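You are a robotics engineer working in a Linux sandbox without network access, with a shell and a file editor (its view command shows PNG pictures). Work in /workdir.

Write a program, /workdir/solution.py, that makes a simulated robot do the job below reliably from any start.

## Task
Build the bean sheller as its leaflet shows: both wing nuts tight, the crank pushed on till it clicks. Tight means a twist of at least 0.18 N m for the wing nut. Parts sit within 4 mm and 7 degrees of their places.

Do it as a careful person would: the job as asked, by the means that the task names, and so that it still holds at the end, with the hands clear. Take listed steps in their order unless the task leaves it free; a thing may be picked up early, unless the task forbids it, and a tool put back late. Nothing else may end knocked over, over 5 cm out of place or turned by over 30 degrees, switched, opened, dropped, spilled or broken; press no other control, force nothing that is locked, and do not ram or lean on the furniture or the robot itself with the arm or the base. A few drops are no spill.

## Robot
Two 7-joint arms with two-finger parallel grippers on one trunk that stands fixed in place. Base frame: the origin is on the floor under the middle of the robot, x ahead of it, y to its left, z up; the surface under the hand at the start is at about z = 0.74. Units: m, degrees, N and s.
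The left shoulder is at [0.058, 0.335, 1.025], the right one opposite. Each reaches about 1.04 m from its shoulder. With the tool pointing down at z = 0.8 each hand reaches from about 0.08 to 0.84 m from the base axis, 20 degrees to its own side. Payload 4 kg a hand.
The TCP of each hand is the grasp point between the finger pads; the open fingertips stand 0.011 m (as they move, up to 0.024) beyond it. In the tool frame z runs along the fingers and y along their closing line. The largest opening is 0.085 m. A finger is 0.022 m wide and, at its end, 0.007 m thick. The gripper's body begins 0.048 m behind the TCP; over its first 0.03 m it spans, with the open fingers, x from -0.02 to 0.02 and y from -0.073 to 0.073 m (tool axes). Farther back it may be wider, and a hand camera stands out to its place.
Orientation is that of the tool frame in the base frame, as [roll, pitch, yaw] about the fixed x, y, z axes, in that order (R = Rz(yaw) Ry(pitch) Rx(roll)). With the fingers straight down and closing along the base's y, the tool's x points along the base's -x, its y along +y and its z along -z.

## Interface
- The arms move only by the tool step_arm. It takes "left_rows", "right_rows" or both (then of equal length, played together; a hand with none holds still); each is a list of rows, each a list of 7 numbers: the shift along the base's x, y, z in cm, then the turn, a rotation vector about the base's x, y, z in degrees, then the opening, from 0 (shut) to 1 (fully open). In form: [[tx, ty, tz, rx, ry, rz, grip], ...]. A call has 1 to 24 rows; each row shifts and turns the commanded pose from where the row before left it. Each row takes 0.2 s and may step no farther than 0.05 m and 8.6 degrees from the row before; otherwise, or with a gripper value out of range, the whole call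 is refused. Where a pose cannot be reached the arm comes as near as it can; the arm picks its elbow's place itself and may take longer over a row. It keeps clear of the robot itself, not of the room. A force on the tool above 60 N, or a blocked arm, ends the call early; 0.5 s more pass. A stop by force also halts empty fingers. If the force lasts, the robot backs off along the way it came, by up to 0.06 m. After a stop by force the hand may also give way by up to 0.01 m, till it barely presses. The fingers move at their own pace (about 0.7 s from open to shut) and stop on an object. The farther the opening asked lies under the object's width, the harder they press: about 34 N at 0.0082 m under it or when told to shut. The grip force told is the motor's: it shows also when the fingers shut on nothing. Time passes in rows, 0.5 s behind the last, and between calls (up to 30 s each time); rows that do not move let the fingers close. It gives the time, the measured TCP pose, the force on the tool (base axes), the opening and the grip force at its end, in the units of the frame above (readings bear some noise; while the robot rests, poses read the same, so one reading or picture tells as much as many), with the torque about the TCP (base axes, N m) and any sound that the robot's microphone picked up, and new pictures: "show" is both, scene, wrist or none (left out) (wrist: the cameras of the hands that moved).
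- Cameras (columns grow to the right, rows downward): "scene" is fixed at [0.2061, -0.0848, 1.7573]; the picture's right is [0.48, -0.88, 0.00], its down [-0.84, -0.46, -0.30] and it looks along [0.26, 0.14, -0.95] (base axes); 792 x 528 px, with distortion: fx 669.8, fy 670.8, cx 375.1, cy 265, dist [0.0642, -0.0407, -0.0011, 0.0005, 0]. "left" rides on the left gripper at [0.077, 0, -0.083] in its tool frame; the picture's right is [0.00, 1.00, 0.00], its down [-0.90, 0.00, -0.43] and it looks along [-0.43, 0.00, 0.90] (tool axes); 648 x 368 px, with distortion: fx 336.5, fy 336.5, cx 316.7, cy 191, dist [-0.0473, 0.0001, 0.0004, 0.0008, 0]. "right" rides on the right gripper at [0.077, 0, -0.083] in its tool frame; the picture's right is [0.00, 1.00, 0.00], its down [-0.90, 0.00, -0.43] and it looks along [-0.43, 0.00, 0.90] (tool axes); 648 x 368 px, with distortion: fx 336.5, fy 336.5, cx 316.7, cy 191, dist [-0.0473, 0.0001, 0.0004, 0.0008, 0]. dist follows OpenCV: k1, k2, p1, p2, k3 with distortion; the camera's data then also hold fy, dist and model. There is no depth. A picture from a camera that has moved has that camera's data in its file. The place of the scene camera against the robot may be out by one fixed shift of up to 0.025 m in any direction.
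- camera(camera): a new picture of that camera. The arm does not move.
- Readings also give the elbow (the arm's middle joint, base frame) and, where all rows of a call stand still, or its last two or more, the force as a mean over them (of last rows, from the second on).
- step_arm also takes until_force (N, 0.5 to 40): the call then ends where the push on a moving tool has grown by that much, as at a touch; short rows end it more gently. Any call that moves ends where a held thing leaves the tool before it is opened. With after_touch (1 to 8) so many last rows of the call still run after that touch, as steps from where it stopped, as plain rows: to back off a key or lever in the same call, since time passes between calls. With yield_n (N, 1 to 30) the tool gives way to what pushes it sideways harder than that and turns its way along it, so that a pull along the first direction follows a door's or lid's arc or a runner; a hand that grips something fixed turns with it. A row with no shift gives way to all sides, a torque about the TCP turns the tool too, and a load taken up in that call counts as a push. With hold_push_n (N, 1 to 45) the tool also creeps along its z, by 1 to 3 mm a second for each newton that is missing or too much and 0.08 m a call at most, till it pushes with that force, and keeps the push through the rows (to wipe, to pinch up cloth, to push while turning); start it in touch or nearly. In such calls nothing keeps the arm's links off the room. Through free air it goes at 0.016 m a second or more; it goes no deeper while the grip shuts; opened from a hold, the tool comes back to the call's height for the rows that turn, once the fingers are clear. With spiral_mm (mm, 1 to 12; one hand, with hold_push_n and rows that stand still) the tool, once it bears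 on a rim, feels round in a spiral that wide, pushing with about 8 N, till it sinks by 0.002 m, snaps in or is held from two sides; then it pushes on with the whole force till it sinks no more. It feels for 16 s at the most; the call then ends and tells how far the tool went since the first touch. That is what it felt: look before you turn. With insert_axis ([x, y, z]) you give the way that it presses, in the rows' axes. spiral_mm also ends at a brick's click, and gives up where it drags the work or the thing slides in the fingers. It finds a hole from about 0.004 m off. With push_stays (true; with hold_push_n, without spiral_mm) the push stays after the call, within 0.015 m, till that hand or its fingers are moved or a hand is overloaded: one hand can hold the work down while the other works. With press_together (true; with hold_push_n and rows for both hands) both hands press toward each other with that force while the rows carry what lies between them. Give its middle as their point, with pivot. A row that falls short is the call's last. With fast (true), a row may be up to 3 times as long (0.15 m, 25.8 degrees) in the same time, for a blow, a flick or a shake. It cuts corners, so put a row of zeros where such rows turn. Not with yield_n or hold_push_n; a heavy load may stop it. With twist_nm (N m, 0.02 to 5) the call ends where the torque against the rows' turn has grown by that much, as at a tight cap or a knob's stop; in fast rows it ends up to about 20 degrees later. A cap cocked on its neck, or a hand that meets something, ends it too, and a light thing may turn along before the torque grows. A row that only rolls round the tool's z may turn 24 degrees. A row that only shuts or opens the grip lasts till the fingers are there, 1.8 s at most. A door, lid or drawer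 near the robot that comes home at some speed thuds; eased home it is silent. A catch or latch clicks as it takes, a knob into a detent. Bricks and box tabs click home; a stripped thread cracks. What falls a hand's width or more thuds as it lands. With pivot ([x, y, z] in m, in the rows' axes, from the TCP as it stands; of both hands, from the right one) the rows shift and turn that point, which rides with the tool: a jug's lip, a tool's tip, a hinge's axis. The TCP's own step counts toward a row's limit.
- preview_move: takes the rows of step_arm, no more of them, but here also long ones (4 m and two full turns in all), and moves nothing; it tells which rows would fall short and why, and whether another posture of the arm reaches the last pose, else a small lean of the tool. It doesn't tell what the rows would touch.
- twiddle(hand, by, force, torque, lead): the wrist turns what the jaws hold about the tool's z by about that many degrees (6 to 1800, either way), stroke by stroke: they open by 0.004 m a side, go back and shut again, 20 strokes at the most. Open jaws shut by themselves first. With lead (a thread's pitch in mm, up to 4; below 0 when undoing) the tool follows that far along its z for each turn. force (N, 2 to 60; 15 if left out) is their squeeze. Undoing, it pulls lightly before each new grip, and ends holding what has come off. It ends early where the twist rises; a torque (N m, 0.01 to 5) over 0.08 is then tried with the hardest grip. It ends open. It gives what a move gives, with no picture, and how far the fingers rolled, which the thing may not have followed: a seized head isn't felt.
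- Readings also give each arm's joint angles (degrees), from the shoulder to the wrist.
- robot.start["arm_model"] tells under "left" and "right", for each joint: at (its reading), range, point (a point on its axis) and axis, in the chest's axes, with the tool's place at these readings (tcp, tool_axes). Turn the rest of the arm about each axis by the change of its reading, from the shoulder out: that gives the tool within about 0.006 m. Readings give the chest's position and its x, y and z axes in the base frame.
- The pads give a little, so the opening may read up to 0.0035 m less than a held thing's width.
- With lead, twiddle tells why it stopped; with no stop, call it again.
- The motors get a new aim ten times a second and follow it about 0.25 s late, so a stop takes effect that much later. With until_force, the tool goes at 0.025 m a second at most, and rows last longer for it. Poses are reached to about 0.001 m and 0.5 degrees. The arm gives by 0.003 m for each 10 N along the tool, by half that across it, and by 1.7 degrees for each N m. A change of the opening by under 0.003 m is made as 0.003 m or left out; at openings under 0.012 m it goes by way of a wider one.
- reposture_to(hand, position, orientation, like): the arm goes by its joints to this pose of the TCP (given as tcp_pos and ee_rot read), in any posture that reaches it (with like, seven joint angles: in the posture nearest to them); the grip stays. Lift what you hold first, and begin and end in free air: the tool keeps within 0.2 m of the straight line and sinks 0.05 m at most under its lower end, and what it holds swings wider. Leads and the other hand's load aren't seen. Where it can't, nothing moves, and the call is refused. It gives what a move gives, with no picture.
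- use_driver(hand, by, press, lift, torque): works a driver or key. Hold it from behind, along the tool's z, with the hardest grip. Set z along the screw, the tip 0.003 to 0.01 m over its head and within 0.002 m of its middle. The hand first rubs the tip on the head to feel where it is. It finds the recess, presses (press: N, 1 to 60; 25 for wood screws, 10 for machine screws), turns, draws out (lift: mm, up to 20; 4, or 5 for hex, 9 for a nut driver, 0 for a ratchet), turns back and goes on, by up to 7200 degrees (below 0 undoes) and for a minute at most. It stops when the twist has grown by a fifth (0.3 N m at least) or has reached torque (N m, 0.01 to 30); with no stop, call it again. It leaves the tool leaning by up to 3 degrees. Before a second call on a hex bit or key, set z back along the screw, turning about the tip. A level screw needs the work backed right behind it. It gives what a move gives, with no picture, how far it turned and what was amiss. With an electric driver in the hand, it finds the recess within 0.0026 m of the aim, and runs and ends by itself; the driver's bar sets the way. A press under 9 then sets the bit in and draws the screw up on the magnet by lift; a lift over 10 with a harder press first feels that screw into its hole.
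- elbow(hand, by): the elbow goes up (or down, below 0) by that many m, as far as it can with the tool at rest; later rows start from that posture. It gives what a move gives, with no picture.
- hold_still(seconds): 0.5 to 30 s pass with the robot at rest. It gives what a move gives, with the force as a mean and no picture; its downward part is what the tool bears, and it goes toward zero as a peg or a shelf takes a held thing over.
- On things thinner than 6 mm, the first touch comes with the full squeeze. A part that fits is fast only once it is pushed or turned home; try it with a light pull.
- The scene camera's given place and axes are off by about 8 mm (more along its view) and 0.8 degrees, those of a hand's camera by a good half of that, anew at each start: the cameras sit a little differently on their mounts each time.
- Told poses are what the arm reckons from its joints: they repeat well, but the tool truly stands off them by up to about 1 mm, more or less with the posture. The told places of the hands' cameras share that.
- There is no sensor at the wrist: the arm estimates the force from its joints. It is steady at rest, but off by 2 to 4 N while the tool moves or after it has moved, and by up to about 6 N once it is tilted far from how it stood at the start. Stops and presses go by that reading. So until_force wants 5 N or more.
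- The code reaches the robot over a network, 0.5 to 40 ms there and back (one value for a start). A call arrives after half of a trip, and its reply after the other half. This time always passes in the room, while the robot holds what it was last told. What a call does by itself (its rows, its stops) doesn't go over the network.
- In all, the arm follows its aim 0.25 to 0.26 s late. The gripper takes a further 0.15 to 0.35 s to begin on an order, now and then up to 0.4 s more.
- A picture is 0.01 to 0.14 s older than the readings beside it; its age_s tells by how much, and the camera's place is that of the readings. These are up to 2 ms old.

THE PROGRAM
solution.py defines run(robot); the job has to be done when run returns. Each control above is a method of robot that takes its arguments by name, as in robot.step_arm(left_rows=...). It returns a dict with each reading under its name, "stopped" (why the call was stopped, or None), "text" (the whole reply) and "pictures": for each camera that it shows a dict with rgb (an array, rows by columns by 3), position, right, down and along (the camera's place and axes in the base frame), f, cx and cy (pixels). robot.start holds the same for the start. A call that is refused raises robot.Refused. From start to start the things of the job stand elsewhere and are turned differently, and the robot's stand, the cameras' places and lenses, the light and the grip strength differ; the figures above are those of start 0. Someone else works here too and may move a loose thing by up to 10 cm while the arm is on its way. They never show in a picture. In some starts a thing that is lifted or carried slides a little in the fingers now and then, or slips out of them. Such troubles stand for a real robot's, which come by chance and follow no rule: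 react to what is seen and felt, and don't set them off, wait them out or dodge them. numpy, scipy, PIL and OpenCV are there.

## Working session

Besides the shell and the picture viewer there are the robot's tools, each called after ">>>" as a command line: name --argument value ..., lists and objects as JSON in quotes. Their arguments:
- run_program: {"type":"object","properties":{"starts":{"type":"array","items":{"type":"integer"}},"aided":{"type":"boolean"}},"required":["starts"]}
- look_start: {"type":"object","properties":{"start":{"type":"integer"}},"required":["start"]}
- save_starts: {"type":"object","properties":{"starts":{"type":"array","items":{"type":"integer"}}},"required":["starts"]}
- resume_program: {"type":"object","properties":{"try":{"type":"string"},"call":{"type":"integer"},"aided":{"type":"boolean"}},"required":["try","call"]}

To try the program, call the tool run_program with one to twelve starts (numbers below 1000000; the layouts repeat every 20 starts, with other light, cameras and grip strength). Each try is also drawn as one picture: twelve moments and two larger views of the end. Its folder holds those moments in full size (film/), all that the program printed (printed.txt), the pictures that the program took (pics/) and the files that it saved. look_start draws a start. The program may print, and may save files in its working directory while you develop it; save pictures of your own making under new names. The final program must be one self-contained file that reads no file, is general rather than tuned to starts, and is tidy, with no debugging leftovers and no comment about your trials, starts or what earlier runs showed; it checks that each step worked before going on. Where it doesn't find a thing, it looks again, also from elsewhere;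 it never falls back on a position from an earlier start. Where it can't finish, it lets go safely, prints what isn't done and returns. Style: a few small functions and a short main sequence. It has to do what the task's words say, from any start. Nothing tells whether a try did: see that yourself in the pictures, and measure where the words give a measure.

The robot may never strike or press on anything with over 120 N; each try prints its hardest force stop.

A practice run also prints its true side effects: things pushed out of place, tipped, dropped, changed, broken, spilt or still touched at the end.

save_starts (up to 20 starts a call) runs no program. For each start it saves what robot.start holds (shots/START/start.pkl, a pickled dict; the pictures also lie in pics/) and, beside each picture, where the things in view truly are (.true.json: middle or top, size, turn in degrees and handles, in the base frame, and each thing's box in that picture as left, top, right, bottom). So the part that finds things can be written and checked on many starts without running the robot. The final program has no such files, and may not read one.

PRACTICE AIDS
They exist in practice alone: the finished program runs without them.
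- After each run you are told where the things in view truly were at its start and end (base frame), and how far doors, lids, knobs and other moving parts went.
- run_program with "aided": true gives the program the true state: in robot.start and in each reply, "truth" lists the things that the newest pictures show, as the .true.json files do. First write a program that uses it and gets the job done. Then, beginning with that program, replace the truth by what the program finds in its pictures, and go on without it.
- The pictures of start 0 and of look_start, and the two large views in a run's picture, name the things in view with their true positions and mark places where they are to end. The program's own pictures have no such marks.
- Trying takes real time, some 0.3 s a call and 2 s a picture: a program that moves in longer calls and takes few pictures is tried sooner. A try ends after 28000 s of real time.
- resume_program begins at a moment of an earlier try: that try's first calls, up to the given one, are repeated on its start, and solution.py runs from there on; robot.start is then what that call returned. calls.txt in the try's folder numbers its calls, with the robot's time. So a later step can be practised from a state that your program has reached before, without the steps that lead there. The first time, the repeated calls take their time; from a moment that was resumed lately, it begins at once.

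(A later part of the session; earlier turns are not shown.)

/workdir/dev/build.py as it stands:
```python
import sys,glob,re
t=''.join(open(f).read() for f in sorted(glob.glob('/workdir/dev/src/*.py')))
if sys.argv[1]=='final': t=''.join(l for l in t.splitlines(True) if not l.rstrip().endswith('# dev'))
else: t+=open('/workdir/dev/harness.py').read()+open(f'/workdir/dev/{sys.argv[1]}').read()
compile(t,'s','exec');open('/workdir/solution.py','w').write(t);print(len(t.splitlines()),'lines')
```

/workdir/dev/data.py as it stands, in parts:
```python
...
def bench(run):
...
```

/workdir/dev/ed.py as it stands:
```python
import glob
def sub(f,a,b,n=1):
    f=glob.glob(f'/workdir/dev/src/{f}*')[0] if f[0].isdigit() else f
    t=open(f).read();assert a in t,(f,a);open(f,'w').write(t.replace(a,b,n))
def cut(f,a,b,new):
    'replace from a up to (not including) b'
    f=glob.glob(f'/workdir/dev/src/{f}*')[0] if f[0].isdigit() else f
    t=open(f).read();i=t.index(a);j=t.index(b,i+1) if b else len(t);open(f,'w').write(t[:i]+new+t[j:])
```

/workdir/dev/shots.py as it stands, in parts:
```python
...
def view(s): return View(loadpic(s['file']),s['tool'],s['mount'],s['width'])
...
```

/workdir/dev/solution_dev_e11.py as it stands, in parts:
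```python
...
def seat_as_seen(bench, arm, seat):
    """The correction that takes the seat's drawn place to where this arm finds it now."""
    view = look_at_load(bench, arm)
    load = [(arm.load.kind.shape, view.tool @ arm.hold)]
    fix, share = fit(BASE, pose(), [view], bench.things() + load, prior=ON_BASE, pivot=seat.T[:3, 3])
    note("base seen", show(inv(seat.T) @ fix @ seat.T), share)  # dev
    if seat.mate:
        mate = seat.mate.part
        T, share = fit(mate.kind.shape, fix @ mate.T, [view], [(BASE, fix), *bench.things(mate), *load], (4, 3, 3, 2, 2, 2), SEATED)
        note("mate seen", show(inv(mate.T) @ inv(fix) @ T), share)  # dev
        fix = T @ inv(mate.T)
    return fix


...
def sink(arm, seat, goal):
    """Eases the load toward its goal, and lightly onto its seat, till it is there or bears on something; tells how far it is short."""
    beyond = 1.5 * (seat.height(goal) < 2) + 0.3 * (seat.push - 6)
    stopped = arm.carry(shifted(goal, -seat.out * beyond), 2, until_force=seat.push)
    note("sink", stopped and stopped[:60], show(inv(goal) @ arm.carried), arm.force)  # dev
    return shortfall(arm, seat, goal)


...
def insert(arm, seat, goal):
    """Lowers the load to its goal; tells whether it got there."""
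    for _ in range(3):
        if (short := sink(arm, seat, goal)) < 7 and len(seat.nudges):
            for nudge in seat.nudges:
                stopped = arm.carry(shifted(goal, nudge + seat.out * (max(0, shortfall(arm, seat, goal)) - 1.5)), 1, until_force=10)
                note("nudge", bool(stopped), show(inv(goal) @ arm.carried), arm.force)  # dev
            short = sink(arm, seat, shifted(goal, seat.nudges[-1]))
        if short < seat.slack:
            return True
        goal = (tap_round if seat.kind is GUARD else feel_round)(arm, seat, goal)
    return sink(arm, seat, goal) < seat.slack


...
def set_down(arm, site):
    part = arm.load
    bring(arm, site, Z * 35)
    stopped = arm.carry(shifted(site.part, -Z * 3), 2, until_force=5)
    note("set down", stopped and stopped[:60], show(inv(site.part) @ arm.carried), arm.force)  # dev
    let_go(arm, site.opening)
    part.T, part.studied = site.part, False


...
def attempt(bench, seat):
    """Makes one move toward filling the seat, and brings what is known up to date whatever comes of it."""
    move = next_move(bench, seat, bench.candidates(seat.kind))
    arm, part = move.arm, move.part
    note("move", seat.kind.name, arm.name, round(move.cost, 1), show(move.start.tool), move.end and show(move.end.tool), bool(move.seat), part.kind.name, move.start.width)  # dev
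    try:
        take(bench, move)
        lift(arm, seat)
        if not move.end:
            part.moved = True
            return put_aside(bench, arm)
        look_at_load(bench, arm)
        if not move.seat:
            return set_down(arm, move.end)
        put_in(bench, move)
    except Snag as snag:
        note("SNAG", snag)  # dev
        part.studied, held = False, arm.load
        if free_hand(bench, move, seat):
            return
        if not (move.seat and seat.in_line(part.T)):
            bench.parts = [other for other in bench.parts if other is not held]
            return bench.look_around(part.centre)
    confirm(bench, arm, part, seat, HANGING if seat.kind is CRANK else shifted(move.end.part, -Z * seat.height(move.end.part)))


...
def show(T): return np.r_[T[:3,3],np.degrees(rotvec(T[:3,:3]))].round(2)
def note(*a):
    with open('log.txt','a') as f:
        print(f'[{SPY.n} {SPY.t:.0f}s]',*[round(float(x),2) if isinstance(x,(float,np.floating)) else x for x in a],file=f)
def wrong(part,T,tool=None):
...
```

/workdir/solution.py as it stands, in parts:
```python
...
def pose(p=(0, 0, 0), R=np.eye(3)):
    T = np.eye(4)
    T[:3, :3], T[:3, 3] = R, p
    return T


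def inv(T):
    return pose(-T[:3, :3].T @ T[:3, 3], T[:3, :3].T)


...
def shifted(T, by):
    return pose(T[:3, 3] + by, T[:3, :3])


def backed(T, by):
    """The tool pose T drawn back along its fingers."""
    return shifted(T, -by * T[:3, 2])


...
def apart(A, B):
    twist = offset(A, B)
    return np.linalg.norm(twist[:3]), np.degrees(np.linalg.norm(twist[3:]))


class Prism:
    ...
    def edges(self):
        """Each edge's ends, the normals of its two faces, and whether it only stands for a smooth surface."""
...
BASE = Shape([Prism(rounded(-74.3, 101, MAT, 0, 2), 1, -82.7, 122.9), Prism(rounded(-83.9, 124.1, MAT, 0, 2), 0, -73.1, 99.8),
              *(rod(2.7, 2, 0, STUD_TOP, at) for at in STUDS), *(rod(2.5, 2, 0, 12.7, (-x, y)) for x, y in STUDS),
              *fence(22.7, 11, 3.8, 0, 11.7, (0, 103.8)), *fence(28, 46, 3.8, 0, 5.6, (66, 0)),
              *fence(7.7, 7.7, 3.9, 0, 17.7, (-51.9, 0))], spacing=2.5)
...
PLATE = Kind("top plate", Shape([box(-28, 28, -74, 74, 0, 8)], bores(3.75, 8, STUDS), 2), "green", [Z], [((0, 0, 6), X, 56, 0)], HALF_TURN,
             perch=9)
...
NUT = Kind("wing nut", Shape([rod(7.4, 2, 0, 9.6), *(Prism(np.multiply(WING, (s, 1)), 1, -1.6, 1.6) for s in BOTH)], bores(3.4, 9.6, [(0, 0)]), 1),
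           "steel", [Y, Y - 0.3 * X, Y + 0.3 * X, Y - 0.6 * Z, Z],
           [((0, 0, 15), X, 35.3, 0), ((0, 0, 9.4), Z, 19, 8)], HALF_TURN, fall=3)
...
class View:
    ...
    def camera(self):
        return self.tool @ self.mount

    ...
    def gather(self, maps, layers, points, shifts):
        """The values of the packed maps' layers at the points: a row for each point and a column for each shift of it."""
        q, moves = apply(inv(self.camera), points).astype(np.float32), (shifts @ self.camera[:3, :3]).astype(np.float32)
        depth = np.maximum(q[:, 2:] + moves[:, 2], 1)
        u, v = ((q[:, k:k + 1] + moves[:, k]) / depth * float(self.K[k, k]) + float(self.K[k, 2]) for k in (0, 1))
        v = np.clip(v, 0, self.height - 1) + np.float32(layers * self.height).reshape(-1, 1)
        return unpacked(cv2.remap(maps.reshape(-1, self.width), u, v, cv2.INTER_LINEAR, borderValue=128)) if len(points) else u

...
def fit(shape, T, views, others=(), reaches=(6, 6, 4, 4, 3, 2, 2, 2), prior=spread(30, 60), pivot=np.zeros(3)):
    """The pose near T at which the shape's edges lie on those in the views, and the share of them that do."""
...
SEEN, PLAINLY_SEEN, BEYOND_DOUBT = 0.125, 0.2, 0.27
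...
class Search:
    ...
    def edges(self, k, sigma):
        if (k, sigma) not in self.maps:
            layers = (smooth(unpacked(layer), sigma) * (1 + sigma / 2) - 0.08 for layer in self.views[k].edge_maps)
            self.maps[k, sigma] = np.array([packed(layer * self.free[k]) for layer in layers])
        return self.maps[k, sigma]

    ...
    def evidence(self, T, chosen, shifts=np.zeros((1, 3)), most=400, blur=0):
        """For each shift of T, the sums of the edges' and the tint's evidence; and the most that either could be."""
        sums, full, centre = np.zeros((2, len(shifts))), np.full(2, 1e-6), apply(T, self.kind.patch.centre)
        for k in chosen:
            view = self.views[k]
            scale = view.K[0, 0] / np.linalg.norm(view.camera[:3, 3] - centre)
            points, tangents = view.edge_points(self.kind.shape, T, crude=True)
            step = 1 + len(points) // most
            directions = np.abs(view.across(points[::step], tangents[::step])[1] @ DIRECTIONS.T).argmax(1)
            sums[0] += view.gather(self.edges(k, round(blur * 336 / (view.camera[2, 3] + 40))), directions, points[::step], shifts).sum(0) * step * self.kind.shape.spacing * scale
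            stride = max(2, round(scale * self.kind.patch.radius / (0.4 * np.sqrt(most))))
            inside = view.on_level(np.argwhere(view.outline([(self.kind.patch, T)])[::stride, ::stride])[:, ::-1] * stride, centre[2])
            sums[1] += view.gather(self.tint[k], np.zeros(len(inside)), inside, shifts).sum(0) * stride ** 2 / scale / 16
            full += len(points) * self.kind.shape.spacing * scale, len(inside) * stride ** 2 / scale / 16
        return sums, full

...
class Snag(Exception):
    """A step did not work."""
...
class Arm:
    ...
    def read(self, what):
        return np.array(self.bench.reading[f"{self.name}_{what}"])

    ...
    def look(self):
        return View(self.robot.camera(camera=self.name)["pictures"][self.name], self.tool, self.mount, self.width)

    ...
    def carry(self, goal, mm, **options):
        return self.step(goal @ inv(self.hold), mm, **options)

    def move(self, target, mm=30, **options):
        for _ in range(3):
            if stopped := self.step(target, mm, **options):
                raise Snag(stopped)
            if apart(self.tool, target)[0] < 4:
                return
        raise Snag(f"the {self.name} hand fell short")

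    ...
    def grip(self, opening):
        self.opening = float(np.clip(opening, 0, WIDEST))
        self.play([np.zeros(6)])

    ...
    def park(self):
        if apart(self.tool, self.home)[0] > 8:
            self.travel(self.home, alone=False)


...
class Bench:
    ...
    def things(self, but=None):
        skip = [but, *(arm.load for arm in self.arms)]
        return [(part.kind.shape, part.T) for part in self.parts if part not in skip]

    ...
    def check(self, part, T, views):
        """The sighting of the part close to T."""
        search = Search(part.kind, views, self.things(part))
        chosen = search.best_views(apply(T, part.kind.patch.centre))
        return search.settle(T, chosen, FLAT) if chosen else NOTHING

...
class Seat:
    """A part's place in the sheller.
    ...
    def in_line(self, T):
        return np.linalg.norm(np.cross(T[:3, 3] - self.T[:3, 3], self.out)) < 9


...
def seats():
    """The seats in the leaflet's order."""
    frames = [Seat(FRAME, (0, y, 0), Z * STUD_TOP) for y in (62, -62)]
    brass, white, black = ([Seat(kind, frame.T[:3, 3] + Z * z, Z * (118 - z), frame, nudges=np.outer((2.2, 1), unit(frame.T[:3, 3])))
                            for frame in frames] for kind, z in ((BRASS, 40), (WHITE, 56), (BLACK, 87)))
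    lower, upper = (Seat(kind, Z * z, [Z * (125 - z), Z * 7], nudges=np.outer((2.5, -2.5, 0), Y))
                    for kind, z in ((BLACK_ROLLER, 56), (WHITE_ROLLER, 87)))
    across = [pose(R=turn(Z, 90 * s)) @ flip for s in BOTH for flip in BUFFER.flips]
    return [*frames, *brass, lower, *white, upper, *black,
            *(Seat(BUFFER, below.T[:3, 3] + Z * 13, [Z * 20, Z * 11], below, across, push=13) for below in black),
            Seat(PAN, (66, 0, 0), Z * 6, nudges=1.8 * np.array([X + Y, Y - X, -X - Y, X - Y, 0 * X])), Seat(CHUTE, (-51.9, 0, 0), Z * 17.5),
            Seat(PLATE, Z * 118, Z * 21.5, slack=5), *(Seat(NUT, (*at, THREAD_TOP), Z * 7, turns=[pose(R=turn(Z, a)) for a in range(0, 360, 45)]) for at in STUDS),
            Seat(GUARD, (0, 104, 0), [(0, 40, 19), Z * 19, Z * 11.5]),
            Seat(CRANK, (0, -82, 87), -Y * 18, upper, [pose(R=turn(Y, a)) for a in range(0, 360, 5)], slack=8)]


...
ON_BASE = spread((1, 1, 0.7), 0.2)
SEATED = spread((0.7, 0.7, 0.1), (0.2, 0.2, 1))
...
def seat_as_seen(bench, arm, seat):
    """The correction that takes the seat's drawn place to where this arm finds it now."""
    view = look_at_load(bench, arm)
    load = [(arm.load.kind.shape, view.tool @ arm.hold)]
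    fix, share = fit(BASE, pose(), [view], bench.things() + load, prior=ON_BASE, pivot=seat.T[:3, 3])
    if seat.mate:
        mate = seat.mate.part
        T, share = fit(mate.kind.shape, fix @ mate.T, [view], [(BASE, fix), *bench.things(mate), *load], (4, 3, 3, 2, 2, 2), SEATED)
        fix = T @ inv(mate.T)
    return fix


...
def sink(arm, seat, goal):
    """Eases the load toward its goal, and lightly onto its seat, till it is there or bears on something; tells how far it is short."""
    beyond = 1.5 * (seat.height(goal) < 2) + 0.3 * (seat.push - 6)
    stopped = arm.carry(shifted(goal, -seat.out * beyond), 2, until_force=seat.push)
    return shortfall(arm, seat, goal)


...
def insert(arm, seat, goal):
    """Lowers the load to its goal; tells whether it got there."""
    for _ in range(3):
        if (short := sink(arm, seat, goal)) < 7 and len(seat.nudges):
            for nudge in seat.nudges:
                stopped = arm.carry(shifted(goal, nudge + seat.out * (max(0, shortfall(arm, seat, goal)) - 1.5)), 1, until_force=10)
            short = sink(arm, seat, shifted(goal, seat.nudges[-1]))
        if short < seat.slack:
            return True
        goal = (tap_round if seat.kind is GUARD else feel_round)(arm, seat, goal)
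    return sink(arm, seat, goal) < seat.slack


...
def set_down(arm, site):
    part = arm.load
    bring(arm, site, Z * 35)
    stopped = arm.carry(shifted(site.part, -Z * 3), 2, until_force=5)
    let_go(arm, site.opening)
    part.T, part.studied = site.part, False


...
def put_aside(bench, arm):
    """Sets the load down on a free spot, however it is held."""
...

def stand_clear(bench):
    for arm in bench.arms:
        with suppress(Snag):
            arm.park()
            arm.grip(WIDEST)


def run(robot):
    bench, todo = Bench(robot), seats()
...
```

```bash
cd /workdir/runs; sed -n 197,260p 031_start100/log.txt | cut -c1-170 | grep -v "in hand\|studied"; sed -n 28,75p /workdir/dev/src/80_steps.py
```

```text
[547 1340s] gripped 14.3 25.7 [ 1.2 -0.1 -0.5] [ 0.42 -0.5  -1.2  -0.06  0.16  0.01]
[552 1351s] SNAG stopped (right hand): the held thing left the tool; the commanded pose is now the measured one
[562 1383s] base [-0.24 -0.5   0.16  0.    0.01  0.11] 0.45
[568 1429s] found red buffer [ 151.93 -105.07  -26.11    0.06   -0.5   180.  ] 0.53 
[574 1461s] move red buffer right 6.8 [ 151.72 -105.55    8.88   -0.    179.59    0.51] [ -0.    62.   141.27 180.    -0.     0.  ] True red buffer 16
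[578 1471s] before grasp [-0.04  0.11  0.06 -0.12 -0.22 -2.81] 0.57 
[585 1480s] gripped 14.3 25.0 [ 0.7 -1.6 -1.8] [-0.13 -0.01  0.6  -0.39  0.25 -0.07]
[591 1495s] base seen [-0.3   0.13 -0.05 -0.09 -0.21 -0.04] 0.58
[591 1495s] mate seen [-0.23  0.47 -0.   -0.01  0.01  0.44] 0.41
[599 1505s] sink None [ 0.47 -1.08  1.9  -0.33 -0.29  0.1 ] [ 0.1 -0.4  4.1]
[599 1505s] let go [ 0.47 -1.08  1.9  -0.33 -0.29  0.1 ] [ 0.1 -0.4  4.1]
[605 1515s] pressed [ 2.15  1.52 -0.6   0.4   0.78 -0.1 ] [-3.71 -7.69 26.2 ]
[611 1525s] seated [ 1.38  1.92  1.28 -0.94 -2.68  0.07] 0.49 1.69 
[612 1526s] == saved 10 red buffer
[612 1526s] move red buffer right 8.5 [ 135.01 -270.49   11.32  179.99   -0.      0.96] [   0.    -62.    143.77    0.   -180.      0.  ] True red buffer 16
[617 1535s] before grasp [-0.14  0.02  0.07 -0.07  0.3  -1.93] 0.55 
[624 1544s] gripped 6.5 0.1 [ 0.5 -0.2  3.7] [ 0.37 -1.79 -3.37  0.17  0.27  0.11]
[624 1544s] SNAG the red buffer is not between the fingers
[633 1575s] base [-0.24 -0.16  0.17 -0.01 -0.02 -0.07] 0.45
[645 1650s] move red buffer right 8.4 [ 135.95 -269.34    8.52    0.    179.45   -0.05] [   0.    -62.    141.27    0.   -180.      0.  ] True red buffer 16
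[648 1656s] before grasp [ 0.24 -0.25  0.1  -0.   -0.14 -1.88] 0.57 
[655 1666s] gripped 13.6 40.1 [ 0.49 -2.   -1.2 ] [ 0.32 -0.17 -0.24  0.07  0.   -0.24]
[661 1671s] base seen [-0.44 -0.27  0.51 -0.1  -0.01  0.06] 0.51
[661 1671s] mate seen [-0.09 -0.41  0.    0.02 -0.   -0.26] 0.34
[669 1681s] sink stopped in row 7 (right hand): the force on the tool changed [ 0.77  0.58  6.12  0.68 -0.32 -0.01] [ 1.8 -1.   0.8]
[671 1698s] spiral [-0.83  3.36 -2.88  0.48  0.48 -0.7 ] [-6.   -0.19  7.5 ]
[672 1699s] sink None [ 0.35  0.05 -2.99  0.08 -0.12  0.09] [-4.9  -0.79  5.8 ]
[672 1699s] let go [-0.47  3.41 -2.99  0.08 -0.12  0.09] [-4.9  -0.79  5.8 ]
[679 1710s] pressed [-0.84  1.89  0.19 -0.4  -0.58 -0.21] [-3.6  -2.49 24.7 ]
[686 1730s] seated [ 2.22  0.69  0.62 -0.07 -1.42 -0.17] 0.49 0.83 
[687 1732s] == saved 11 red buffer
[693 1751s] move pod pan right 5.4 [-194.29  -28.66   18.19  -33.74 -176.66   -1.41] [  91.5     0.     33.25  127.28 -127.28    0.  ] True pod pan 3
[696 1760s] before grasp [-0.26 -0.64 -0.27 -1.63  0.83 -0.01] 0.35 
[703 1769s] gripped 2.8 35.0 [ 0.8 -1.8 -0.4] [ 0.05  0.23 -0.31 -0.16  0.23 -0.01]
[709 1787s] base seen [ 0.38 -0.28  1.03 -0.1   0.01  0.05] 0.58
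[716 1795s] sink None [-0.12  0.07 -1.49  0.02 -0.2   0.23] [ 0.8 -0.9 -0.9]
[717 1797s] nudge False [ 0.69  1.59 -1.17 -0.08  0.5   0.01] [-2.  -1.  -0.5]
[718 1798s] nudge False [-0.45  1.46 -1.73  0.02 -0.3   0.03] [-0.  -1.7 -0.8]
[719 1800s] nudge False [-1.26 -0.15 -1.54  0.22 -0.3  -0.07] [ 2.7   1.99 -2.3 ]
[720 1801s] nudge False [-1.08 -0.45 -1.17  0.22  0.3  -0.08] [-0.09  2.7  -1.5 ]
[721 1802s] nudge False [ 0.72 -0.13 -1.17  0.12  0.3  -0.08] [-0.5  1.9 -1.7]
[722 1803s] sink None [ 0.97 -0.22 -1.59 -0.08 -0.2   0.03] [ 0.01  2.7  -2.  ]
[722 1803s] let go [ 0.97 -0.22 -1.59 -0.08 -0.2   0.03] [ 0.01  2.7  -2.  ]
[728 1809s] seated [ 0.69 -0.43 -0.21  0.28 -1.98 -0.  ] 0.38 0.93 
[729 1810s] == saved 12 pod pan
[735 1831s] move feed chute left 0.6 [ 161.89  390.95   41.59 -102.79  147.65    1.68] [-51.9    0.    67.97   0.   180.     0.  ] True feed chute 56
[738 1843s] before grasp [ 0.59 -0.05 -0.97 -0.35 -0.59 -0.18] 0.4 
[745 1852s] gripped 56.1 39.7 [0.7 0.1 0.7] [ 0.34 -1.09 -0.28  0.13 -0.32  0.35]
[752 1861s] base seen [-0.02 -0.06  0.02 -0.06 -0.12  0.06] 0.55
[759 1870s] sink None [-0.1   0.15 -1.41 -0.18  0.13 -0.16] [ 1.1  1.5 -0.4]
[759 1870s] let go [-0.1   0.15 -1.41 -0.18  0.13 -0.16] [ 1.1  1.5 -0.4]
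    return view


def skimming(arm, tool, site):
    """The tool pose, at the height found by touch at which the shutting fingers just clear the table."""
    arm.step(shifted(tool, -Z * 7), 1, until_force=5)
    arm.relax()
    rise = 0.8 + (tip_reach(site.opening) - tip_reach(site.width)) * tool[2, 2]
    note("skim", arm.tool[2, 3] + rise - tool[2, 3], arm.force)  # dev
    return shifted(tool, Z * (arm.tool[2, 3] + rise - tool[2, 3]))


def take(bench, move):
    """Grips the part."""
    arm, part, site = move.arm, move.part, move.start
    grasp = inv(site.part) @ site.tool
    arm.grip(site.opening)
    arm.travel(backed(site.tool, HOVER), site.reach(arm)[1])
    _, T, agreement = bench.check(part, site.part, [arm.look()])
    note("before grasp", T is not None and show(pose(-site.part[:3, 3]) @ T @ inv(site.part) @ pose(site.part[:3, 3])), agreement, wrong(part, T))  # dev
    if agreement < SEEN or apart(T @ grasp, site.tool)[0] > 5:
        raise Snag(f"the {part.kind.name} is not where it was")
    part.T, tool = T, T @ grasp
    arm.move(backed(tool, 35))
    if move.end and lying_nut(part.kind, T) and site.width > 30 and abs(site.tool[2, 1]) < 0.05:
        tool = shifted(site.tool, (tool - site.tool)[:3, 3] * (1, 1, 0))
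        arm.move(shifted(tool, Z * 3), 3, until_force=7)
        tool = skimming(arm, tool, site)
    else:
        arm.move(tool, 3, until_force=7)
    arm.settle(tool)
    arm.grip(site.width - 9 if move.end else 0)
    note("gripped", arm.width, arm.read("grip_force"), arm.force, show(inv(tool) @ arm.tool))  # dev
    if not arm.pinching or (move.end and abs(arm.width - site.width + 0.5) > min(3.5, site.width / 2)):
        raise Snag(f"the {part.kind.name} is not between the fingers")
    arm.load, arm.hold = part, shifted(inv(tool) @ T, (inv(arm.tool) @ tool)[:3, 3] * (1, 0, 1))


def lift(arm, seat):
    """Frees the load: back along the way into the seat if it is on that way, else straight up."""
    if not seat.in_line(arm.carried):
        return arm.move(shifted(arm.tool, Z * 25), 5)
    length = seat.way[0] @ seat.out
    for by in (seat.out * max(0, length - seat.height(arm.carried)), seat.way[0] + seat.out * (20 - length)):
        arm.move(shifted(arm.tool, by), 4, until_force=15)


def seat_as_seen(bench, arm, seat):
```

```bash
cd /workdir/dev; cp -r src src_c11; cat > e_c12.py <<'E'
from ed import *
sub('80','''    _, T, agreement = bench.check(part, site.part, [arm.look()])
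''','''    T = part.T = sighted(bench, move)
''')
cut('80','    note("before grasp"','    arm.move(backed(tool, 35))','''    tool = T @ inv(site.part) @ site.tool
''')
sub('80','''    grasp = inv(site.part) @ site.tool
    arm.grip(site.opening)
''','''    arm.grip(site.opening)
''')
sub('80','''def take(bench, move):
''','''def sighted(bench, move):
    """The part's pose as the hovering hand sees it; at the seat, where others crowd it, as it has just been inspected."""
    site = move.start
    _, T, agreement = bench.check(move.part, site.part, [move.arm.look()])
    note("before grasp", T is not None and show(pose(-site.part[:3, 3]) @ T @ inv(site.part) @ pose(site.part[:3, 3])), agreement, wrong(move.part, T))  # dev
    if agreement >= SEEN and apart(T @ inv(site.part) @ site.tool, site.tool)[0] <= 5:
        return T
    if move.seat and move.seat.in_line(site.part):
        return site.part
    raise Snag(f"the {move.part.kind.name} is not where it was")


def take(bench, move):
''')
sub('80','    stopped = arm.carry(shifted(goal, -seat.out * beyond)','    arm.carry(shifted(goal, -seat.out * beyond)')
sub('80','note("sink", stopped and stopped[:60], ','note("sink", ')
sub('80','                stopped = arm.carry(shifted(goal, nudge','                arm.carry(shifted(goal, nudge')
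sub('80','note("nudge", bool(stopped), ','note("nudge", ')
sub('80','    stopped = arm.carry(shifted(site.part, -Z * 3)','    arm.carry(shifted(site.part, -Z * 3)')
sub('80','note("set down", stopped and stopped[:60], ','note("set down", ')
sub('80','''    fix, share = fit(BASE, pose(), [view], bench.things() + load, prior=ON_BASE, pivot=seat.T[:3, 3])
''','''    fix = fit(BASE, pose(), [view], bench.things() + load, prior=ON_BASE, pivot=seat.T[:3, 3])[0]
''')
sub('80','show(inv(seat.T) @ fix @ seat.T), share)','show(inv(seat.T) @ fix @ seat.T))')
sub('80','''        T, share = fit(mate.kind.shape, fix @ mate.T, [view], [(BASE, fix), *bench.things(mate), *load], (4, 3, 3, 2, 2, 2), SEATED)
''','''        T = fit(mate.kind.shape, fix @ mate.T, [view], [(BASE, fix), *bench.things(mate), *load], (4, 3, 3, 2, 2, 2), SEATED)[0]
''')
sub('80','inv(fix) @ T), share)','inv(fix) @ T))')
sub('80','''        note("SNAG", snag)  # dev
''','''        note("SNAG", snag)  # dev
        print(f"The {part.kind.name} needs another try: {snag}.")
''')
sub('80','''def stand_clear(bench):
    for arm in bench.arms:
        with suppress(Snag):
            arm.park()
''','''def stand_clear(bench):
    """Sets down what the hands may still hold and takes them away."""
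    for arm in sorted(bench.arms, key=lambda arm: not arm.load):
        with suppress(Snag):
            if arm.load:
                put_aside(bench, arm)
            arm.park()
''')
sub('35','''            sums[0] += view.gather(self.edges(k, round(blur * 336 / (view.camera[2, 3] + 40))), directions, points[::step], shifts).sum(0) * step * self.kind.shape.spacing * scale
''','''            edges = self.edges(k, round(blur * 336 / (view.camera[2, 3] + 40)))
            sums[0] += view.gather(edges, directions, points[::step], shifts).sum(0) * step * self.kind.shape.spacing * scale
''')
sub('70','''            Seat(PLATE, Z * 118, Z * 21.5, slack=5), *(Seat(NUT''','''            Seat(PLATE, Z * 118, Z * 21.5, slack=5),
            *(Seat(NUT''')
E
python3 e_c12.py; python3 build.py final; sed -n '/^def sighted/,/^def lift/p' ../solution.py
cat > lint.py <<'E'
import ast,collections,builtins,symtable
src=open('/workdir/solution.py').read();t=ast.parse(src)
loads=collections.Counter(n.id for n in ast.walk(t) if isinstance(n,ast.Name) and isinstance(n.ctx,ast.Load))
attrs=collections.Counter(n.attr for n in ast.walk(t) if isinstance(n,ast.Attribute) and isinstance(n.ctx,ast.Load))
st=symtable.symtable(src,'s','exec')
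glob={s.get_name() for s in st.get_symbols() if s.is_assigned() or s.is_imported()}
for g in glob:
    if not loads[g]: print('unused global',g)
def walk(tb):
    for s in tb.get_symbols():
        if s.is_global() and s.is_referenced() and s.get_name() not in glob and not hasattr(builtins,s.get_name()): print('undefined',tb.get_name(),s.get_name())
    for c in tb.get_children(): walk(c)
walk(st)
for f in ast.walk(t):
    if isinstance(f,ast.FunctionDef):
        L={n.id for n in ast.walk(f) if isinstance(n,ast.Name) and isinstance(n.ctx,ast.Load)}
        S={n.id for n in ast.walk(f) if isinstance(n,ast.Name) and isinstance(n.ctx,ast.Store)}|{a.arg for a in f.args.args}
        if S-L-{'_','self'}: print('unused local',f.name,S-L-{'_','self'})
    if isinstance(f,ast.ClassDef):
        for m in f.body:
            if isinstance(m,ast.FunctionDef) and not m.name.startswith('__') and not attrs[m.name]: print('unused method',f.name,m.name)
for n in ast.walk(t):
    if isinstance(n,ast.Attribute) and isinstance(n.ctx,ast.Store) and not attrs[n.attr]: print('unused attr',n.attr)
E
python3 lint.py; grep -n "#" ../solution.py
```

```text
2000 lines
def sighted(bench, move):
    """The part's pose as the hovering hand sees it; at the seat, where others crowd it, as it has just been inspected."""
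    site = move.start
    _, T, agreement = bench.check(move.part, site.part, [move.arm.look()])
    if agreement >= SEEN and apart(T @ inv(site.part) @ site.tool, site.tool)[0] <= 5:
        return T
    if move.seat and move.seat.in_line(site.part):
        return site.part
    raise Snag(f"the {move.part.kind.name} is not where it was")


def take(bench, move):
    """Grips the part."""
    arm, part, site = move.arm, move.part, move.start
    arm.grip(site.opening)
    arm.travel(backed(site.tool, HOVER), site.reach(arm)[1])
    T = part.T = sighted(bench, move)
    tool = T @ inv(site.part) @ site.tool
    arm.move(backed(tool, 35))
    if move.end and lying_nut(part.kind, T) and site.width > 30 and abs(site.tool[2, 1]) < 0.05:
        tool = shifted(site.tool, (tool - site.tool)[:3, 3] * (1, 1, 0))
        arm.move(shifted(tool, Z * 3), 3, until_force=7)
        tool = skimming(arm, tool, site)
    else:
        arm.move(tool, 3, until_force=7)
    arm.settle(tool)
    arm.grip(site.width - 9 if move.end else 0)
    if not arm.pinching or (move.end and abs(arm.width - site.width + 0.5) > min(3.5, site.width / 2)):
        raise Snag(f"the {part.kind.name} is not between the fingers")
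    arm.load, arm.hold = part, shifted(inv(tool) @ T, (inv(arm.tool) @ tool)[:3, 3] * (1, 0, 1))


def lift(arm, seat):
unused global run
unused local best_posture {'cost'}
15:# ---------------------------------------------------------------- poses and solids
196:# ---------------------------------------------------------------- the bench, the hand and the parts
197:# The bench's frame has its origin on top of the sheller's base, midway between the side frames.
352:# ---------------------------------------------------------------- pictures and edge fitting
600:# ---------------------------------------------------------------- finding parts
799:# ---------------------------------------------------------------- arm kinematics
888:# ---------------------------------------------------------------- moving an arm
1152:# ---------------------------------------------------------------- keeping track of the bench
1335:# ---------------------------------------------------------------- planning how to move a part
1593:# ---------------------------------------------------------------- handling parts
```

```bash
cd /workdir/dev; python3 -c "
from ed import *
sub('80','arm, tool, cost, joints = min(','arm, tool, _, joints = min(')"; python3 build.py final; python3 lint.py; cp ../solution.py final_v1.py; md5sum ../solution.py; free -m; df -h /workdir | tail -1
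```

```text
2000 lines
unused global run
688800aa755919685332e51891458d38  ../solution.py
               total        used        free      shared  buff/cache   available
Mem:            3984         332        3682          13         187        3651
Swap:              0           0           0
/dev/vda        252G  4.8G   77G   6% /
```

>>> run_program --starts '[142,145,147,150,152,157,140,143]'

```text
start 142: the program ran to its end; ended at 2742 s after 1229 calls; force stops 0; side effects: none; picture: runs/036_start142/film.png
truly, at the start (base frame, m): side frame middle [0.623, 0.28, 0.811], turned -90.0 degrees; brass bearing middle [0.581, -0.114, 0.76], turned -174.0 degrees; white bearing middle [0.652, -0.159, 0.767], turned 59.0 degrees; black bearing middle [0.716, -0.155, 0.752], turned 50.0 degrees; red buffer middle [0.733, -0.274, 0.748], turned -46.0 degrees; side frame middle [0.623, 0.34, 0.811], turned -90.0 degrees; brass bearing middle [0.625, -0.044, 0.76], turned 43.0 degrees; white bearing middle [0.672, -0.236, 0.767], turned 121.0 degrees; black bearing middle [0.591, -0.207, 0.764], turned -108.0 degrees; red buffer middle [0.632, -0.256, 0.76], turned -174.0 degrees; black roller middle [0.527, 0.397, 0.772], turned 0.0 degrees; white roller middle [0.457, 0.386, 0.772], turned 0.0 degrees; feed chute middle [0.626, 0.485, 0.786], turned -90.0 degrees; gear guard middle [0.745, 0.4, 0.762], turned -89.0 degrees; top plate middle [0.383, 0.385, 0.765], turned -90.0 degrees; pod pan middle [0.355, 0.025, 0.765], turned 42.0 degrees
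truly, at the end (base frame, m): side frame middle [0.554, 0.027, 0.825], turned 90.0 degrees; black bearing middle [0.555, 0.152, 0.865], turned 90.0 degrees; side frame middle [0.555, 0.152, 0.825], turned 90.0 degrees; white bearing middle [0.555, 0.152, 0.837], turned 90.0 degrees; red buffer middle [0.555, 0.152, 0.875], turned 36.0 degrees; black roller middle [0.555, 0.103, 0.822], turned 0.0 degrees; white roller middle [0.555, 0.09, 0.853], turned 0.0 degrees; feed chute middle [0.506, 0.089, 0.8], turned -90.0 degrees; gear guard middle [0.554, 0.19, 0.821], turned -90.0 degrees; top plate middle [0.553, 0.089, 0.888], turned 90.0 degrees; pod pan middle [0.621, 0.09, 0.779], turned 90.0 degrees; wing nut middle [0.534, 0.027, 0.902], turned -41.0 degrees; wing nut middle [0.574, 0.151, 0.902], turned 141.0 degrees; sheller crank middle [0.555, -0.027, 0.828], turned 1.0 degrees
The bean sheller is built: both wing nuts are tight and the crank has clicked on.

start 145: the program ran to its end; ended at 2515 s after 1199 calls; force stops 0; side effects: none; picture: runs/036_start145/film.png
truly, at the start (base frame, m): side frame middle [0.573, 0.18, 0.811], turned -90.0 degrees; brass bearing middle [0.655, -0.341, 0.748], turned 157.0 degrees; white bearing middle [0.648, -0.252, 0.752], turned 43.0 degrees; black bearing middle [0.597, -0.334, 0.764], turned 144.0 degrees; red buffer middle [0.552, -0.159, 0.76], turned 107.0 degrees; side frame middle [0.573, 0.24, 0.811], turned -90.0 degrees; brass bearing middle [0.588, -0.269, 0.76], turned 96.0 degrees; white bearing middle [0.526, -0.255, 0.767], turned -90.0 degrees; black bearing middle [0.526, -0.315, 0.764], turned -90.0 degrees; red buffer middle [0.526, -0.375, 0.76], turned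 -90.0 degrees; black roller middle [0.477, 0.297, 0.772], turned 0.0 degrees; white roller middle [0.407, 0.286, 0.772], turned 0.0 degrees; feed chute middle [0.668, 0.355, 0.774], turned 133.0 degrees; gear guard middle [0.558, 0.346, 0.807], turned -15.0 degrees; top plate middle [0.333, 0.285, 0.765], turned -90.0 degrees; pod pan middle [0.341, -0.023, 0.765], turned 171.0 degrees
truly, at the end (base frame, m): side frame middle [0.504, -0.073, 0.825], turned 90.0 degrees; side frame middle [0.503, 0.051, 0.825], turned -90.0 degrees; brass bearing middle [0.504, 0.051, 0.814], turned 90.0 degrees; white bearing middle [0.504, 0.051, 0.837], turned -90.0 degrees; black bearing middle [0.504, 0.052, 0.865], turned -90.0 degrees; red buffer middle [0.505, 0.052, 0.876], turned -64.0 degrees; black roller middle [0.504, 0.0, 0.822], turned 0.0 degrees; white roller middle [0.504, -0.01, 0.853], turned 0.0 degrees; feed chute middle [0.456, -0.011, 0.8], turned -90.0 degrees; gear guard middle [0.504, 0.09, 0.821], turned -90.0 degrees; top plate middle [0.505, -0.01, 0.888], turned -90.0 degrees; pod pan middle [0.569, -0.012, 0.779], turned -90.0 degrees; wing nut middle [0.484, -0.073, 0.902], turned 138.0 degrees; wing nut middle [0.524, 0.051, 0.902], turned 1.0 degrees; sheller crank middle [0.506, -0.127, 0.828], turned 0.0 degrees
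The red buffer needs another try: the red buffer has left the fingers.
The bean sheller is built: both wing nuts are tight and the crank has clicked on.

start 147: the program ran to its end; ended at 3480 s after 1545 calls; force stops 0; side effects: none; picture: runs/036_start147/film.png
truly, at the start (base frame, m): side frame middle [0.573, 0.13, 0.811], turned -90.0 degrees; brass bearing middle [0.638, -0.298, 0.756], turned -127.0 degrees; white bearing middle [0.561, -0.261, 0.767], turned -114.0 degrees; black bearing middle [0.626, -0.375, 0.764], turned 150.0 degrees; red buffer middle [0.686, -0.347, 0.748], turned 127.0 degrees; side frame middle [0.573, 0.19, 0.811], turned -90.0 degrees; brass bearing middle [0.551, -0.203, 0.76], turned 126.0 degrees; white bearing middle [0.687, -0.42, 0.755], turned -46.0 degrees; black bearing middle [0.526, -0.365, 0.764], turned -90.0 degrees; red buffer middle [0.52, -0.412, 0.76], turned -100.0 degrees; black roller middle [0.477, 0.247, 0.772], turned 0.0 degrees; white roller middle [0.407, 0.236, 0.772], turned 0.0 degrees; feed chute middle [0.576, 0.335, 0.786], turned -90.0 degrees; gear guard middle [0.649, 0.262, 0.795], turned 13.0 degrees; top plate middle [0.333, 0.235, 0.765], turned -90.0 degrees; pod pan middle [0.301, -0.009, 0.765], turned -90.0 degrees
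truly, at the end (base frame, m): side frame middle [0.505, 0.001, 0.825], turned -90.0 degrees; brass bearing middle [0.506, -0.123, 0.814], turned -90.0 degrees; white bearing middle [0.505, 0.0, 0.837], turned -90.0 degrees; black bearing middle [0.505, -0.123, 0.865], turned -90.0 degrees; side frame middle [0.505, -0.124, 0.825], turned -90.0 degrees; brass bearing middle [0.505, 0.0, 0.814], turned -90.0 degrees; white bearing middle [0.505, -0.124, 0.837], turned -90.0 degrees; black bearing middle [0.505, 0.0, 0.865], turned -90.0 degrees; black roller middle [0.505, -0.051, 0.822], turned 0.0 degrees; white roller middle [0.505, -0.059, 0.853], turned 0.0 degrees; feed chute middle [0.456, -0.061, 0.8], turned -90.0 degrees; gear guard middle [0.505, 0.04, 0.821], turned -91.0 degrees; top plate middle [0.504, -0.062, 0.888], turned -90.0 degrees; pod pan middle [0.57, -0.061, 0.779], turned 89.0 degrees; wing nut middle [0.525, 0.001, 0.902], turned -34.0 degrees; sheller crank middle [0.505, -0.176, 0.828], turned 12.0 degrees
The side frame needs another try: the side frame has left the fingers.
The brass bearing needs another try: the brass bearing has left the fingers.
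The brass bearing needs another try: stopped (right hand): the held thing left the tool; the commanded pose is now the measured one.
The brass bearing needs another try: the brass bearing has left the fingers.
The white bearing needs another try: the white bearing has left the fingers.
The wing nut needs another try: the wing nut is not between the fingers.
The wing nut needs another try: the wing nut is not between the fingers.
The wing nut needs another try: the wing nut is not between the fingers.
The bean sheller is built: both wing nuts are tight and the crank has clicked on.

start 150: the program ran to its end; ended at 2782 s after 1241 calls; force stops 0; side effects: none; picture: runs/036_start150/film.png
truly, at the start (base frame, m): side frame middle [0.623, 0.23, 0.811], turned -90.0 degrees; brass bearing middle [0.73, -0.204, 0.748], turned 31.0 degrees; white bearing middle [0.665, -0.194, 0.767], turned 107.0 degrees; black bearing middle [0.716, -0.249, 0.752], turned 89.0 degrees; red buffer middle [0.571, -0.32, 0.76], turned -158.0 degrees; side frame middle [0.623, 0.29, 0.811], turned -90.0 degrees; brass bearing middle [0.616, -0.158, 0.76], turned -58.0 degrees; white bearing middle [0.606, -0.076, 0.767], turned 110.0 degrees; black bearing middle [0.635, -0.262, 0.764], turned -115.0 degrees; red buffer middle [0.69, -0.307, 0.748], turned 91.0 degrees; black roller middle [0.527, 0.347, 0.772], turned 0.0 degrees; white roller middle [0.457, 0.336, 0.772], turned 0.0 degrees; feed chute middle [0.617, 0.361, 0.786], turned 42.0 degrees; gear guard middle [0.723, 0.394, 0.795], turned -26.0 degrees; top plate middle [0.383, 0.335, 0.765], turned -90.0 degrees; pod pan middle [0.387, 0.182, 0.765], turned -70.0 degrees
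truly, at the end (base frame, m): side frame middle [0.556, -0.023, 0.825], turned 90.0 degrees; white bearing middle [0.555, 0.1, 0.837], turned -90.0 degrees; red buffer middle [0.555, 0.101, 0.875], turned 77.0 degrees; side frame middle [0.554, 0.101, 0.825], turned 90.0 degrees; black bearing middle [0.555, 0.1, 0.865], turned -90.0 degrees; black roller middle [0.555, 0.05, 0.822], turned 1.0 degrees; white roller middle [0.555, 0.04, 0.853], turned 0.0 degrees; feed chute middle [0.506, 0.04, 0.8], turned -90.0 degrees; gear guard middle [0.555, 0.141, 0.821], turned -90.0 degrees; top plate middle [0.555, 0.04, 0.888], turned 90.0 degrees; pod pan middle [0.621, 0.038, 0.779], turned -90.0 degrees; wing nut middle [0.535, -0.023, 0.902], turned -43.0 degrees; wing nut middle [0.575, 0.101, 0.902], turned -39.0 degrees; sheller crank middle [0.558, -0.077, 0.828], turned 1.0 degrees
The top plate needs another try: stopped (left hand): the held thing left the tool; the commanded pose is now the measured one.
The bean sheller is built: both wing nuts are tight and the crank has clicked on.

start 152: the program ran to its end; ended at 2896 s after 1254 calls; force stops 0; side effects: none; picture: runs/036_start152/film.png
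truly, at the start (base frame, m): side frame middle [0.573, 0.28, 0.811], turned -90.0 degrees; brass bearing middle [0.554, -0.224, 0.76], turned 31.0 degrees; white bearing middle [0.648, -0.163, 0.755], turned 106.0 degrees; black bearing middle [0.544, -0.055, 0.764], turned 98.0 degrees; red buffer middle [0.641, -0.215, 0.748], turned -165.0 degrees; side frame middle [0.573, 0.34, 0.811], turned -90.0 degrees; brass bearing middle [0.599, -0.259, 0.76], turned 12.0 degrees; white bearing middle [0.518, -0.173, 0.767], turned -76.0 degrees; black bearing middle [0.57, -0.152, 0.764], turned 91.0 degrees; red buffer middle [0.596, -0.092, 0.76], turned -151.0 degrees; black roller middle [0.478, 0.397, 0.772], turned 0.0 degrees; white roller middle [0.408, 0.386, 0.772], turned 0.0 degrees; feed chute middle [0.65, 0.448, 0.774], turned -117.0 degrees; gear guard middle [0.73, 0.304, 0.756], turned 93.0 degrees; top plate middle [0.333, 0.385, 0.765], turned -90.0 degrees; pod pan middle [0.324, 0.144, 0.765], turned 83.0 degrees
truly, at the end (base frame, m): side frame middle [0.505, 0.151, 0.825], turned -90.0 degrees; brass bearing middle [0.504, 0.151, 0.814], turned -90.0 degrees; white bearing middle [0.503, 0.027, 0.837], turned -90.0 degrees; black bearing middle [0.504, 0.15, 0.865], turned 90.0 degrees; side frame middle [0.504, 0.027, 0.825], turned -90.0 degrees; brass bearing middle [0.504, 0.026, 0.814], turned -90.0 degrees; red buffer middle [0.504, 0.15, 0.875], turned -146.0 degrees; black roller middle [0.504, 0.1, 0.822], turned 0.0 degrees; white roller middle [0.504, 0.09, 0.853], turned 0.0 degrees; feed chute middle [0.455, 0.089, 0.8], turned -90.0 degrees; gear guard middle [0.504, 0.19, 0.821], turned -90.0 degrees; top plate middle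 [0.505, 0.089, 0.888], turned -90.0 degrees; pod pan middle [0.57, 0.089, 0.779], turned 89.0 degrees; wing nut middle [0.524, 0.151, 0.902], turned -45.0 degrees; wing nut middle [0.484, 0.027, 0.902], turned -34.0 degrees; sheller crank middle [0.504, -0.027, 0.828], turned 0.0 degrees
The brass bearing needs another try: the brass bearing is not between the fingers.
The bean sheller is built: both wing nuts are tight and the crank has clicked on.

start 157: the program ran to its end; ended at 3016 s after 931 calls; force stops 0; side effects: none; picture: runs/036_start157/film.png
truly, at the start (base frame, m): side frame middle [0.523, 0.23, 0.811], turned -90.0 degrees; brass bearing middle [0.49, -0.225, 0.76], turned 1.0 degrees; white bearing middle [0.484, -0.33, 0.767], turned 46.0 degrees; black bearing middle [0.547, -0.219, 0.764], turned 138.0 degrees; red buffer middle [0.55, -0.27, 0.76], turned -27.0 degrees; side frame middle [0.523, 0.29, 0.811], turned -90.0 degrees; brass bearing middle [0.599, -0.202, 0.748], turned -39.0 degrees; white bearing middle [0.481, -0.092, 0.767], turned 31.0 degrees; black bearing middle [0.631, -0.313, 0.752], turned -144.0 degrees; red buffer middle [0.474, -0.279, 0.76], turned 105.0 degrees; black roller middle [0.428, 0.347, 0.772], turned 0.0 degrees; white roller middle [0.358, 0.336, 0.772], turned 0.0 degrees; feed chute middle [0.553, 0.41, 0.786], turned 88.0 degrees; gear guard middle [0.621, 0.329, 0.795], turned -12.0 degrees; top plate middle [0.283, 0.335, 0.765], turned -90.0 degrees; pod pan middle [0.3, 0.113, 0.765], turned -49.0 degrees
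truly, at the end (base frame, m): side frame middle [0.454, -0.022, 0.825], turned 89.0 degrees; brass bearing middle [0.454, 0.102, 0.814], turned -90.0 degrees; white bearing middle [0.453, 0.103, 0.837], turned -90.0 degrees; red buffer middle [0.453, 0.103, 0.878], turned 163.0 degrees; side frame middle [0.454, 0.103, 0.825], turned 90.0 degrees; brass bearing middle [0.454, -0.022, 0.814], turned -90.0 degrees; white bearing middle [0.454, -0.021, 0.837], turned 90.0 degrees; black bearing middle [0.454, 0.103, 0.865], turned -90.0 degrees; black roller middle [0.454, 0.052, 0.822], turned 0.0 degrees; white roller middle [0.454, 0.04, 0.853], turned 0.0 degrees; feed chute middle [0.404, 0.039, 0.8], turned -90.0 degrees; gear guard middle [0.621, 0.329, 0.795], turned -12.0 degrees; top plate middle [0.454, 0.039, 0.89], turned -90.0 degrees; pod pan middle [0.52, 0.039, 0.779], turned -90.0 degrees; wing nut middle [0.408, -0.164, 0.759], turned 52.0 degrees; wing nut middle [0.358, -0.105, 0.759], turned 89.0 degrees
The brass bearing needs another try: stopped (right hand): the held thing left the tool; the commanded pose is now the measured one.
The black bearing needs another try: stopped (right hand): the held thing left the tool; the commanded pose is now the measured one.
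The wing nut needs another try: stopped (right hand): the held thing left the tool; the commanded pose is now the measured one.
The wing nut needs another try: no clear way for the right hand.
The wing nut needs another try: no clear way for the right hand.
The wing nut needs another try: no clear way for the right hand.
The wing nut needs another try: no clear way for the right hand.
The wing nut needs another try: no clear way for the right hand.
The wing nut needs another try: no clear way for the right hand.
The wing nut needs another try: no clear way for the right hand.
The wing nut needs another try: no clear way for the right hand.
The wing nut needs another try: no clear way for the right hand.
The wing nut needs another try: no clear way for the right hand.
The wing nut needs another try: no clear way for the right hand.
The wing nut needs another try: no clear way for the right hand.
The wing nut needs another try: no clear way for the right hand.
The wing nut needs another try: no clear way for the right hand.
The wing nut needs another try: no clear way for the right hand.
The wing nut needs another try: no clear way for the right hand.
The wing nut needs another try: no clear way for the right hand.
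The wing nut needs another try: no clear way for the right hand.
The wing nut needs another try: no clear way for the right hand.
The wing nut needs another try: no clear way for the right hand.
The wing nut needs another try: no clear way for the right hand.
The wing nut needs another try: no clear way for the right hand.
The wing nut needs another try: no clear way for the right hand.
The wing nut needs another try: no clear way for the right hand.
The wing nut needs another try: no clear way for the right hand.
The wing nut needs another try: no clear way for the right hand.
The wing nut needs another try: no clear way for the right hand.
The wing nut needs another try: no clear way for the right hand.
The wing nut needs another try: no clear way for the right hand.
Stopped, because the wing nut could not be fitted. Not done: wing nut, wing nut, gear guard, crank.

start 140: the program ran to its end; ended at 2414 s after 1131 calls; force stops 0; side effects: none; picture: runs/036_start140/film.png
truly, at the start (base frame, m): side frame middle [0.573, 0.23, 0.811], turned -90.0 degrees; brass bearing middle [0.556, -0.162, 0.76], turned -20.0 degrees; white bearing middle [0.56, -0.098, 0.767], turned 118.0 degrees; black bearing middle [0.589, -0.282, 0.764], turned 165.0 degrees; red buffer middle [0.639, -0.23, 0.748], turned 11.0 degrees; side frame middle [0.573, 0.29, 0.811], turned -90.0 degrees; brass bearing middle [0.642, -0.298, 0.755], turned -112.0 degrees; white bearing middle [0.526, -0.205, 0.767], turned -90.0 degrees; black bearing middle [0.57, -0.234, 0.764], turned 97.0 degrees; red buffer middle [0.671, -0.242, 0.748], turned 93.0 degrees; black roller middle [0.477, 0.347, 0.772], turned 0.0 degrees; white roller middle [0.407,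 0.336, 0.772], turned 0.0 degrees; feed chute middle [0.666, 0.436, 0.774], turned -21.0 degrees; gear guard middle [0.672, 0.34, 0.795], turned 163.0 degrees; top plate middle [0.333, 0.335, 0.765], turned -90.0 degrees; pod pan middle [0.318, 0.035, 0.765], turned -22.0 degrees
truly, at the end (base frame, m): side frame middle [0.505, 0.102, 0.825], turned -90.0 degrees; brass bearing middle [0.505, 0.102, 0.814], turned 90.0 degrees; black bearing middle [0.505, 0.101, 0.865], turned 90.0 degrees; side frame middle [0.505, -0.023, 0.825], turned -90.0 degrees; white bearing middle [0.505, 0.101, 0.837], turned -90.0 degrees; red buffer middle [0.505, 0.102, 0.876], turned -89.0 degrees; black roller middle [0.505, 0.05, 0.822], turned 0.0 degrees; white roller middle [0.505, 0.039, 0.853], turned 0.0 degrees; feed chute middle [0.456, 0.039, 0.8], turned -90.0 degrees; gear guard middle [0.505, 0.14, 0.821], turned -90.0 degrees; top plate middle [0.504, 0.038, 0.888], turned -90.0 degrees; pod pan middle [0.571, 0.038, 0.779], turned 90.0 degrees; wing nut middle [0.525, 0.101, 0.902], turned -49.0 degrees; wing nut middle [0.485, -0.023, 0.902], turned 138.0 degrees; sheller crank middle [0.507, -0.078, 0.828], turned 1.0 degrees
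The bean sheller is built: both wing nuts are tight and the crank has clicked on.

start 143: the program ran to its end; ended at 3053 s after 1281 calls; force stops 0; side effects: none; picture: runs/036_start143/film.png
truly, at the start (base frame, m): side frame middle [0.623, 0.13, 0.811], turned -90.0 degrees; brass bearing middle [0.616, -0.211, 0.76], turned 86.0 degrees; white bearing middle [0.724, -0.423, 0.755], turned -71.0 degrees; black bearing middle [0.643, -0.4, 0.764], turned -141.0 degrees; red buffer middle [0.577, -0.302, 0.76], turned 131.0 degrees; side frame middle [0.623, 0.19, 0.811], turned -90.0 degrees; brass bearing middle [0.713, -0.37, 0.748], turned -144.0 degrees; white bearing middle [0.702, -0.281, 0.754], turned -54.0 degrees; black bearing middle [0.583, -0.251, 0.764], turned 80.0 degrees; red buffer middle [0.573, -0.411, 0.76], turned -54.0 degrees; black roller middle [0.527, 0.247, 0.772], turned 0.0 degrees; white roller middle [0.457, 0.236, 0.772], turned 0.0 degrees; feed chute middle [0.677, 0.338, 0.786], turned -33.0 degrees; gear guard middle [0.761, 0.252, 0.753], turned -3.0 degrees; top plate middle [0.383, 0.235, 0.765], turned -90.0 degrees; pod pan middle [0.401, 0.066, 0.765], turned 84.0 degrees
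truly, at the end (base frame, m): side frame middle [0.554, 0.002, 0.825], turned -91.0 degrees; brass bearing middle [0.553, -0.124, 0.814], turned 90.0 degrees; white bearing middle [0.555, 0.001, 0.837], turned 89.0 degrees; black bearing middle [0.554, -0.123, 0.865], turned 89.0 degrees; red buffer middle [0.554, -0.123, 0.876], turned -46.0 degrees; side frame middle [0.553, -0.124, 0.825], turned -90.0 degrees; brass bearing middle [0.554, 0.002, 0.814], turned 89.0 degrees; white bearing middle [0.554, -0.123, 0.837], turned 89.0 degrees; black bearing middle [0.555, 0.001, 0.865], turned 90.0 degrees; red buffer middle [0.555, 0.001, 0.876], turned 5.0 degrees; black roller middle [0.554, -0.051, 0.822], turned 0.0 degrees; white roller middle [0.554, -0.06, 0.853], turned -1.0 degrees; feed chute middle [0.505, -0.06, 0.8], turned -90.0 degrees; gear guard middle [0.554, 0.04, 0.821], turned -90.0 degrees; top plate middle [0.554, -0.062, 0.888], turned 90.0 degrees; pod pan middle [0.621, -0.062, 0.779], turned -90.0 degrees
The red buffer needs another try: the red buffer is not where it was.
The wing nut needs another try: the wing nut is not between the fingers.
The bean sheller is built: both wing nuts are tight and the crank has clicked on.
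```

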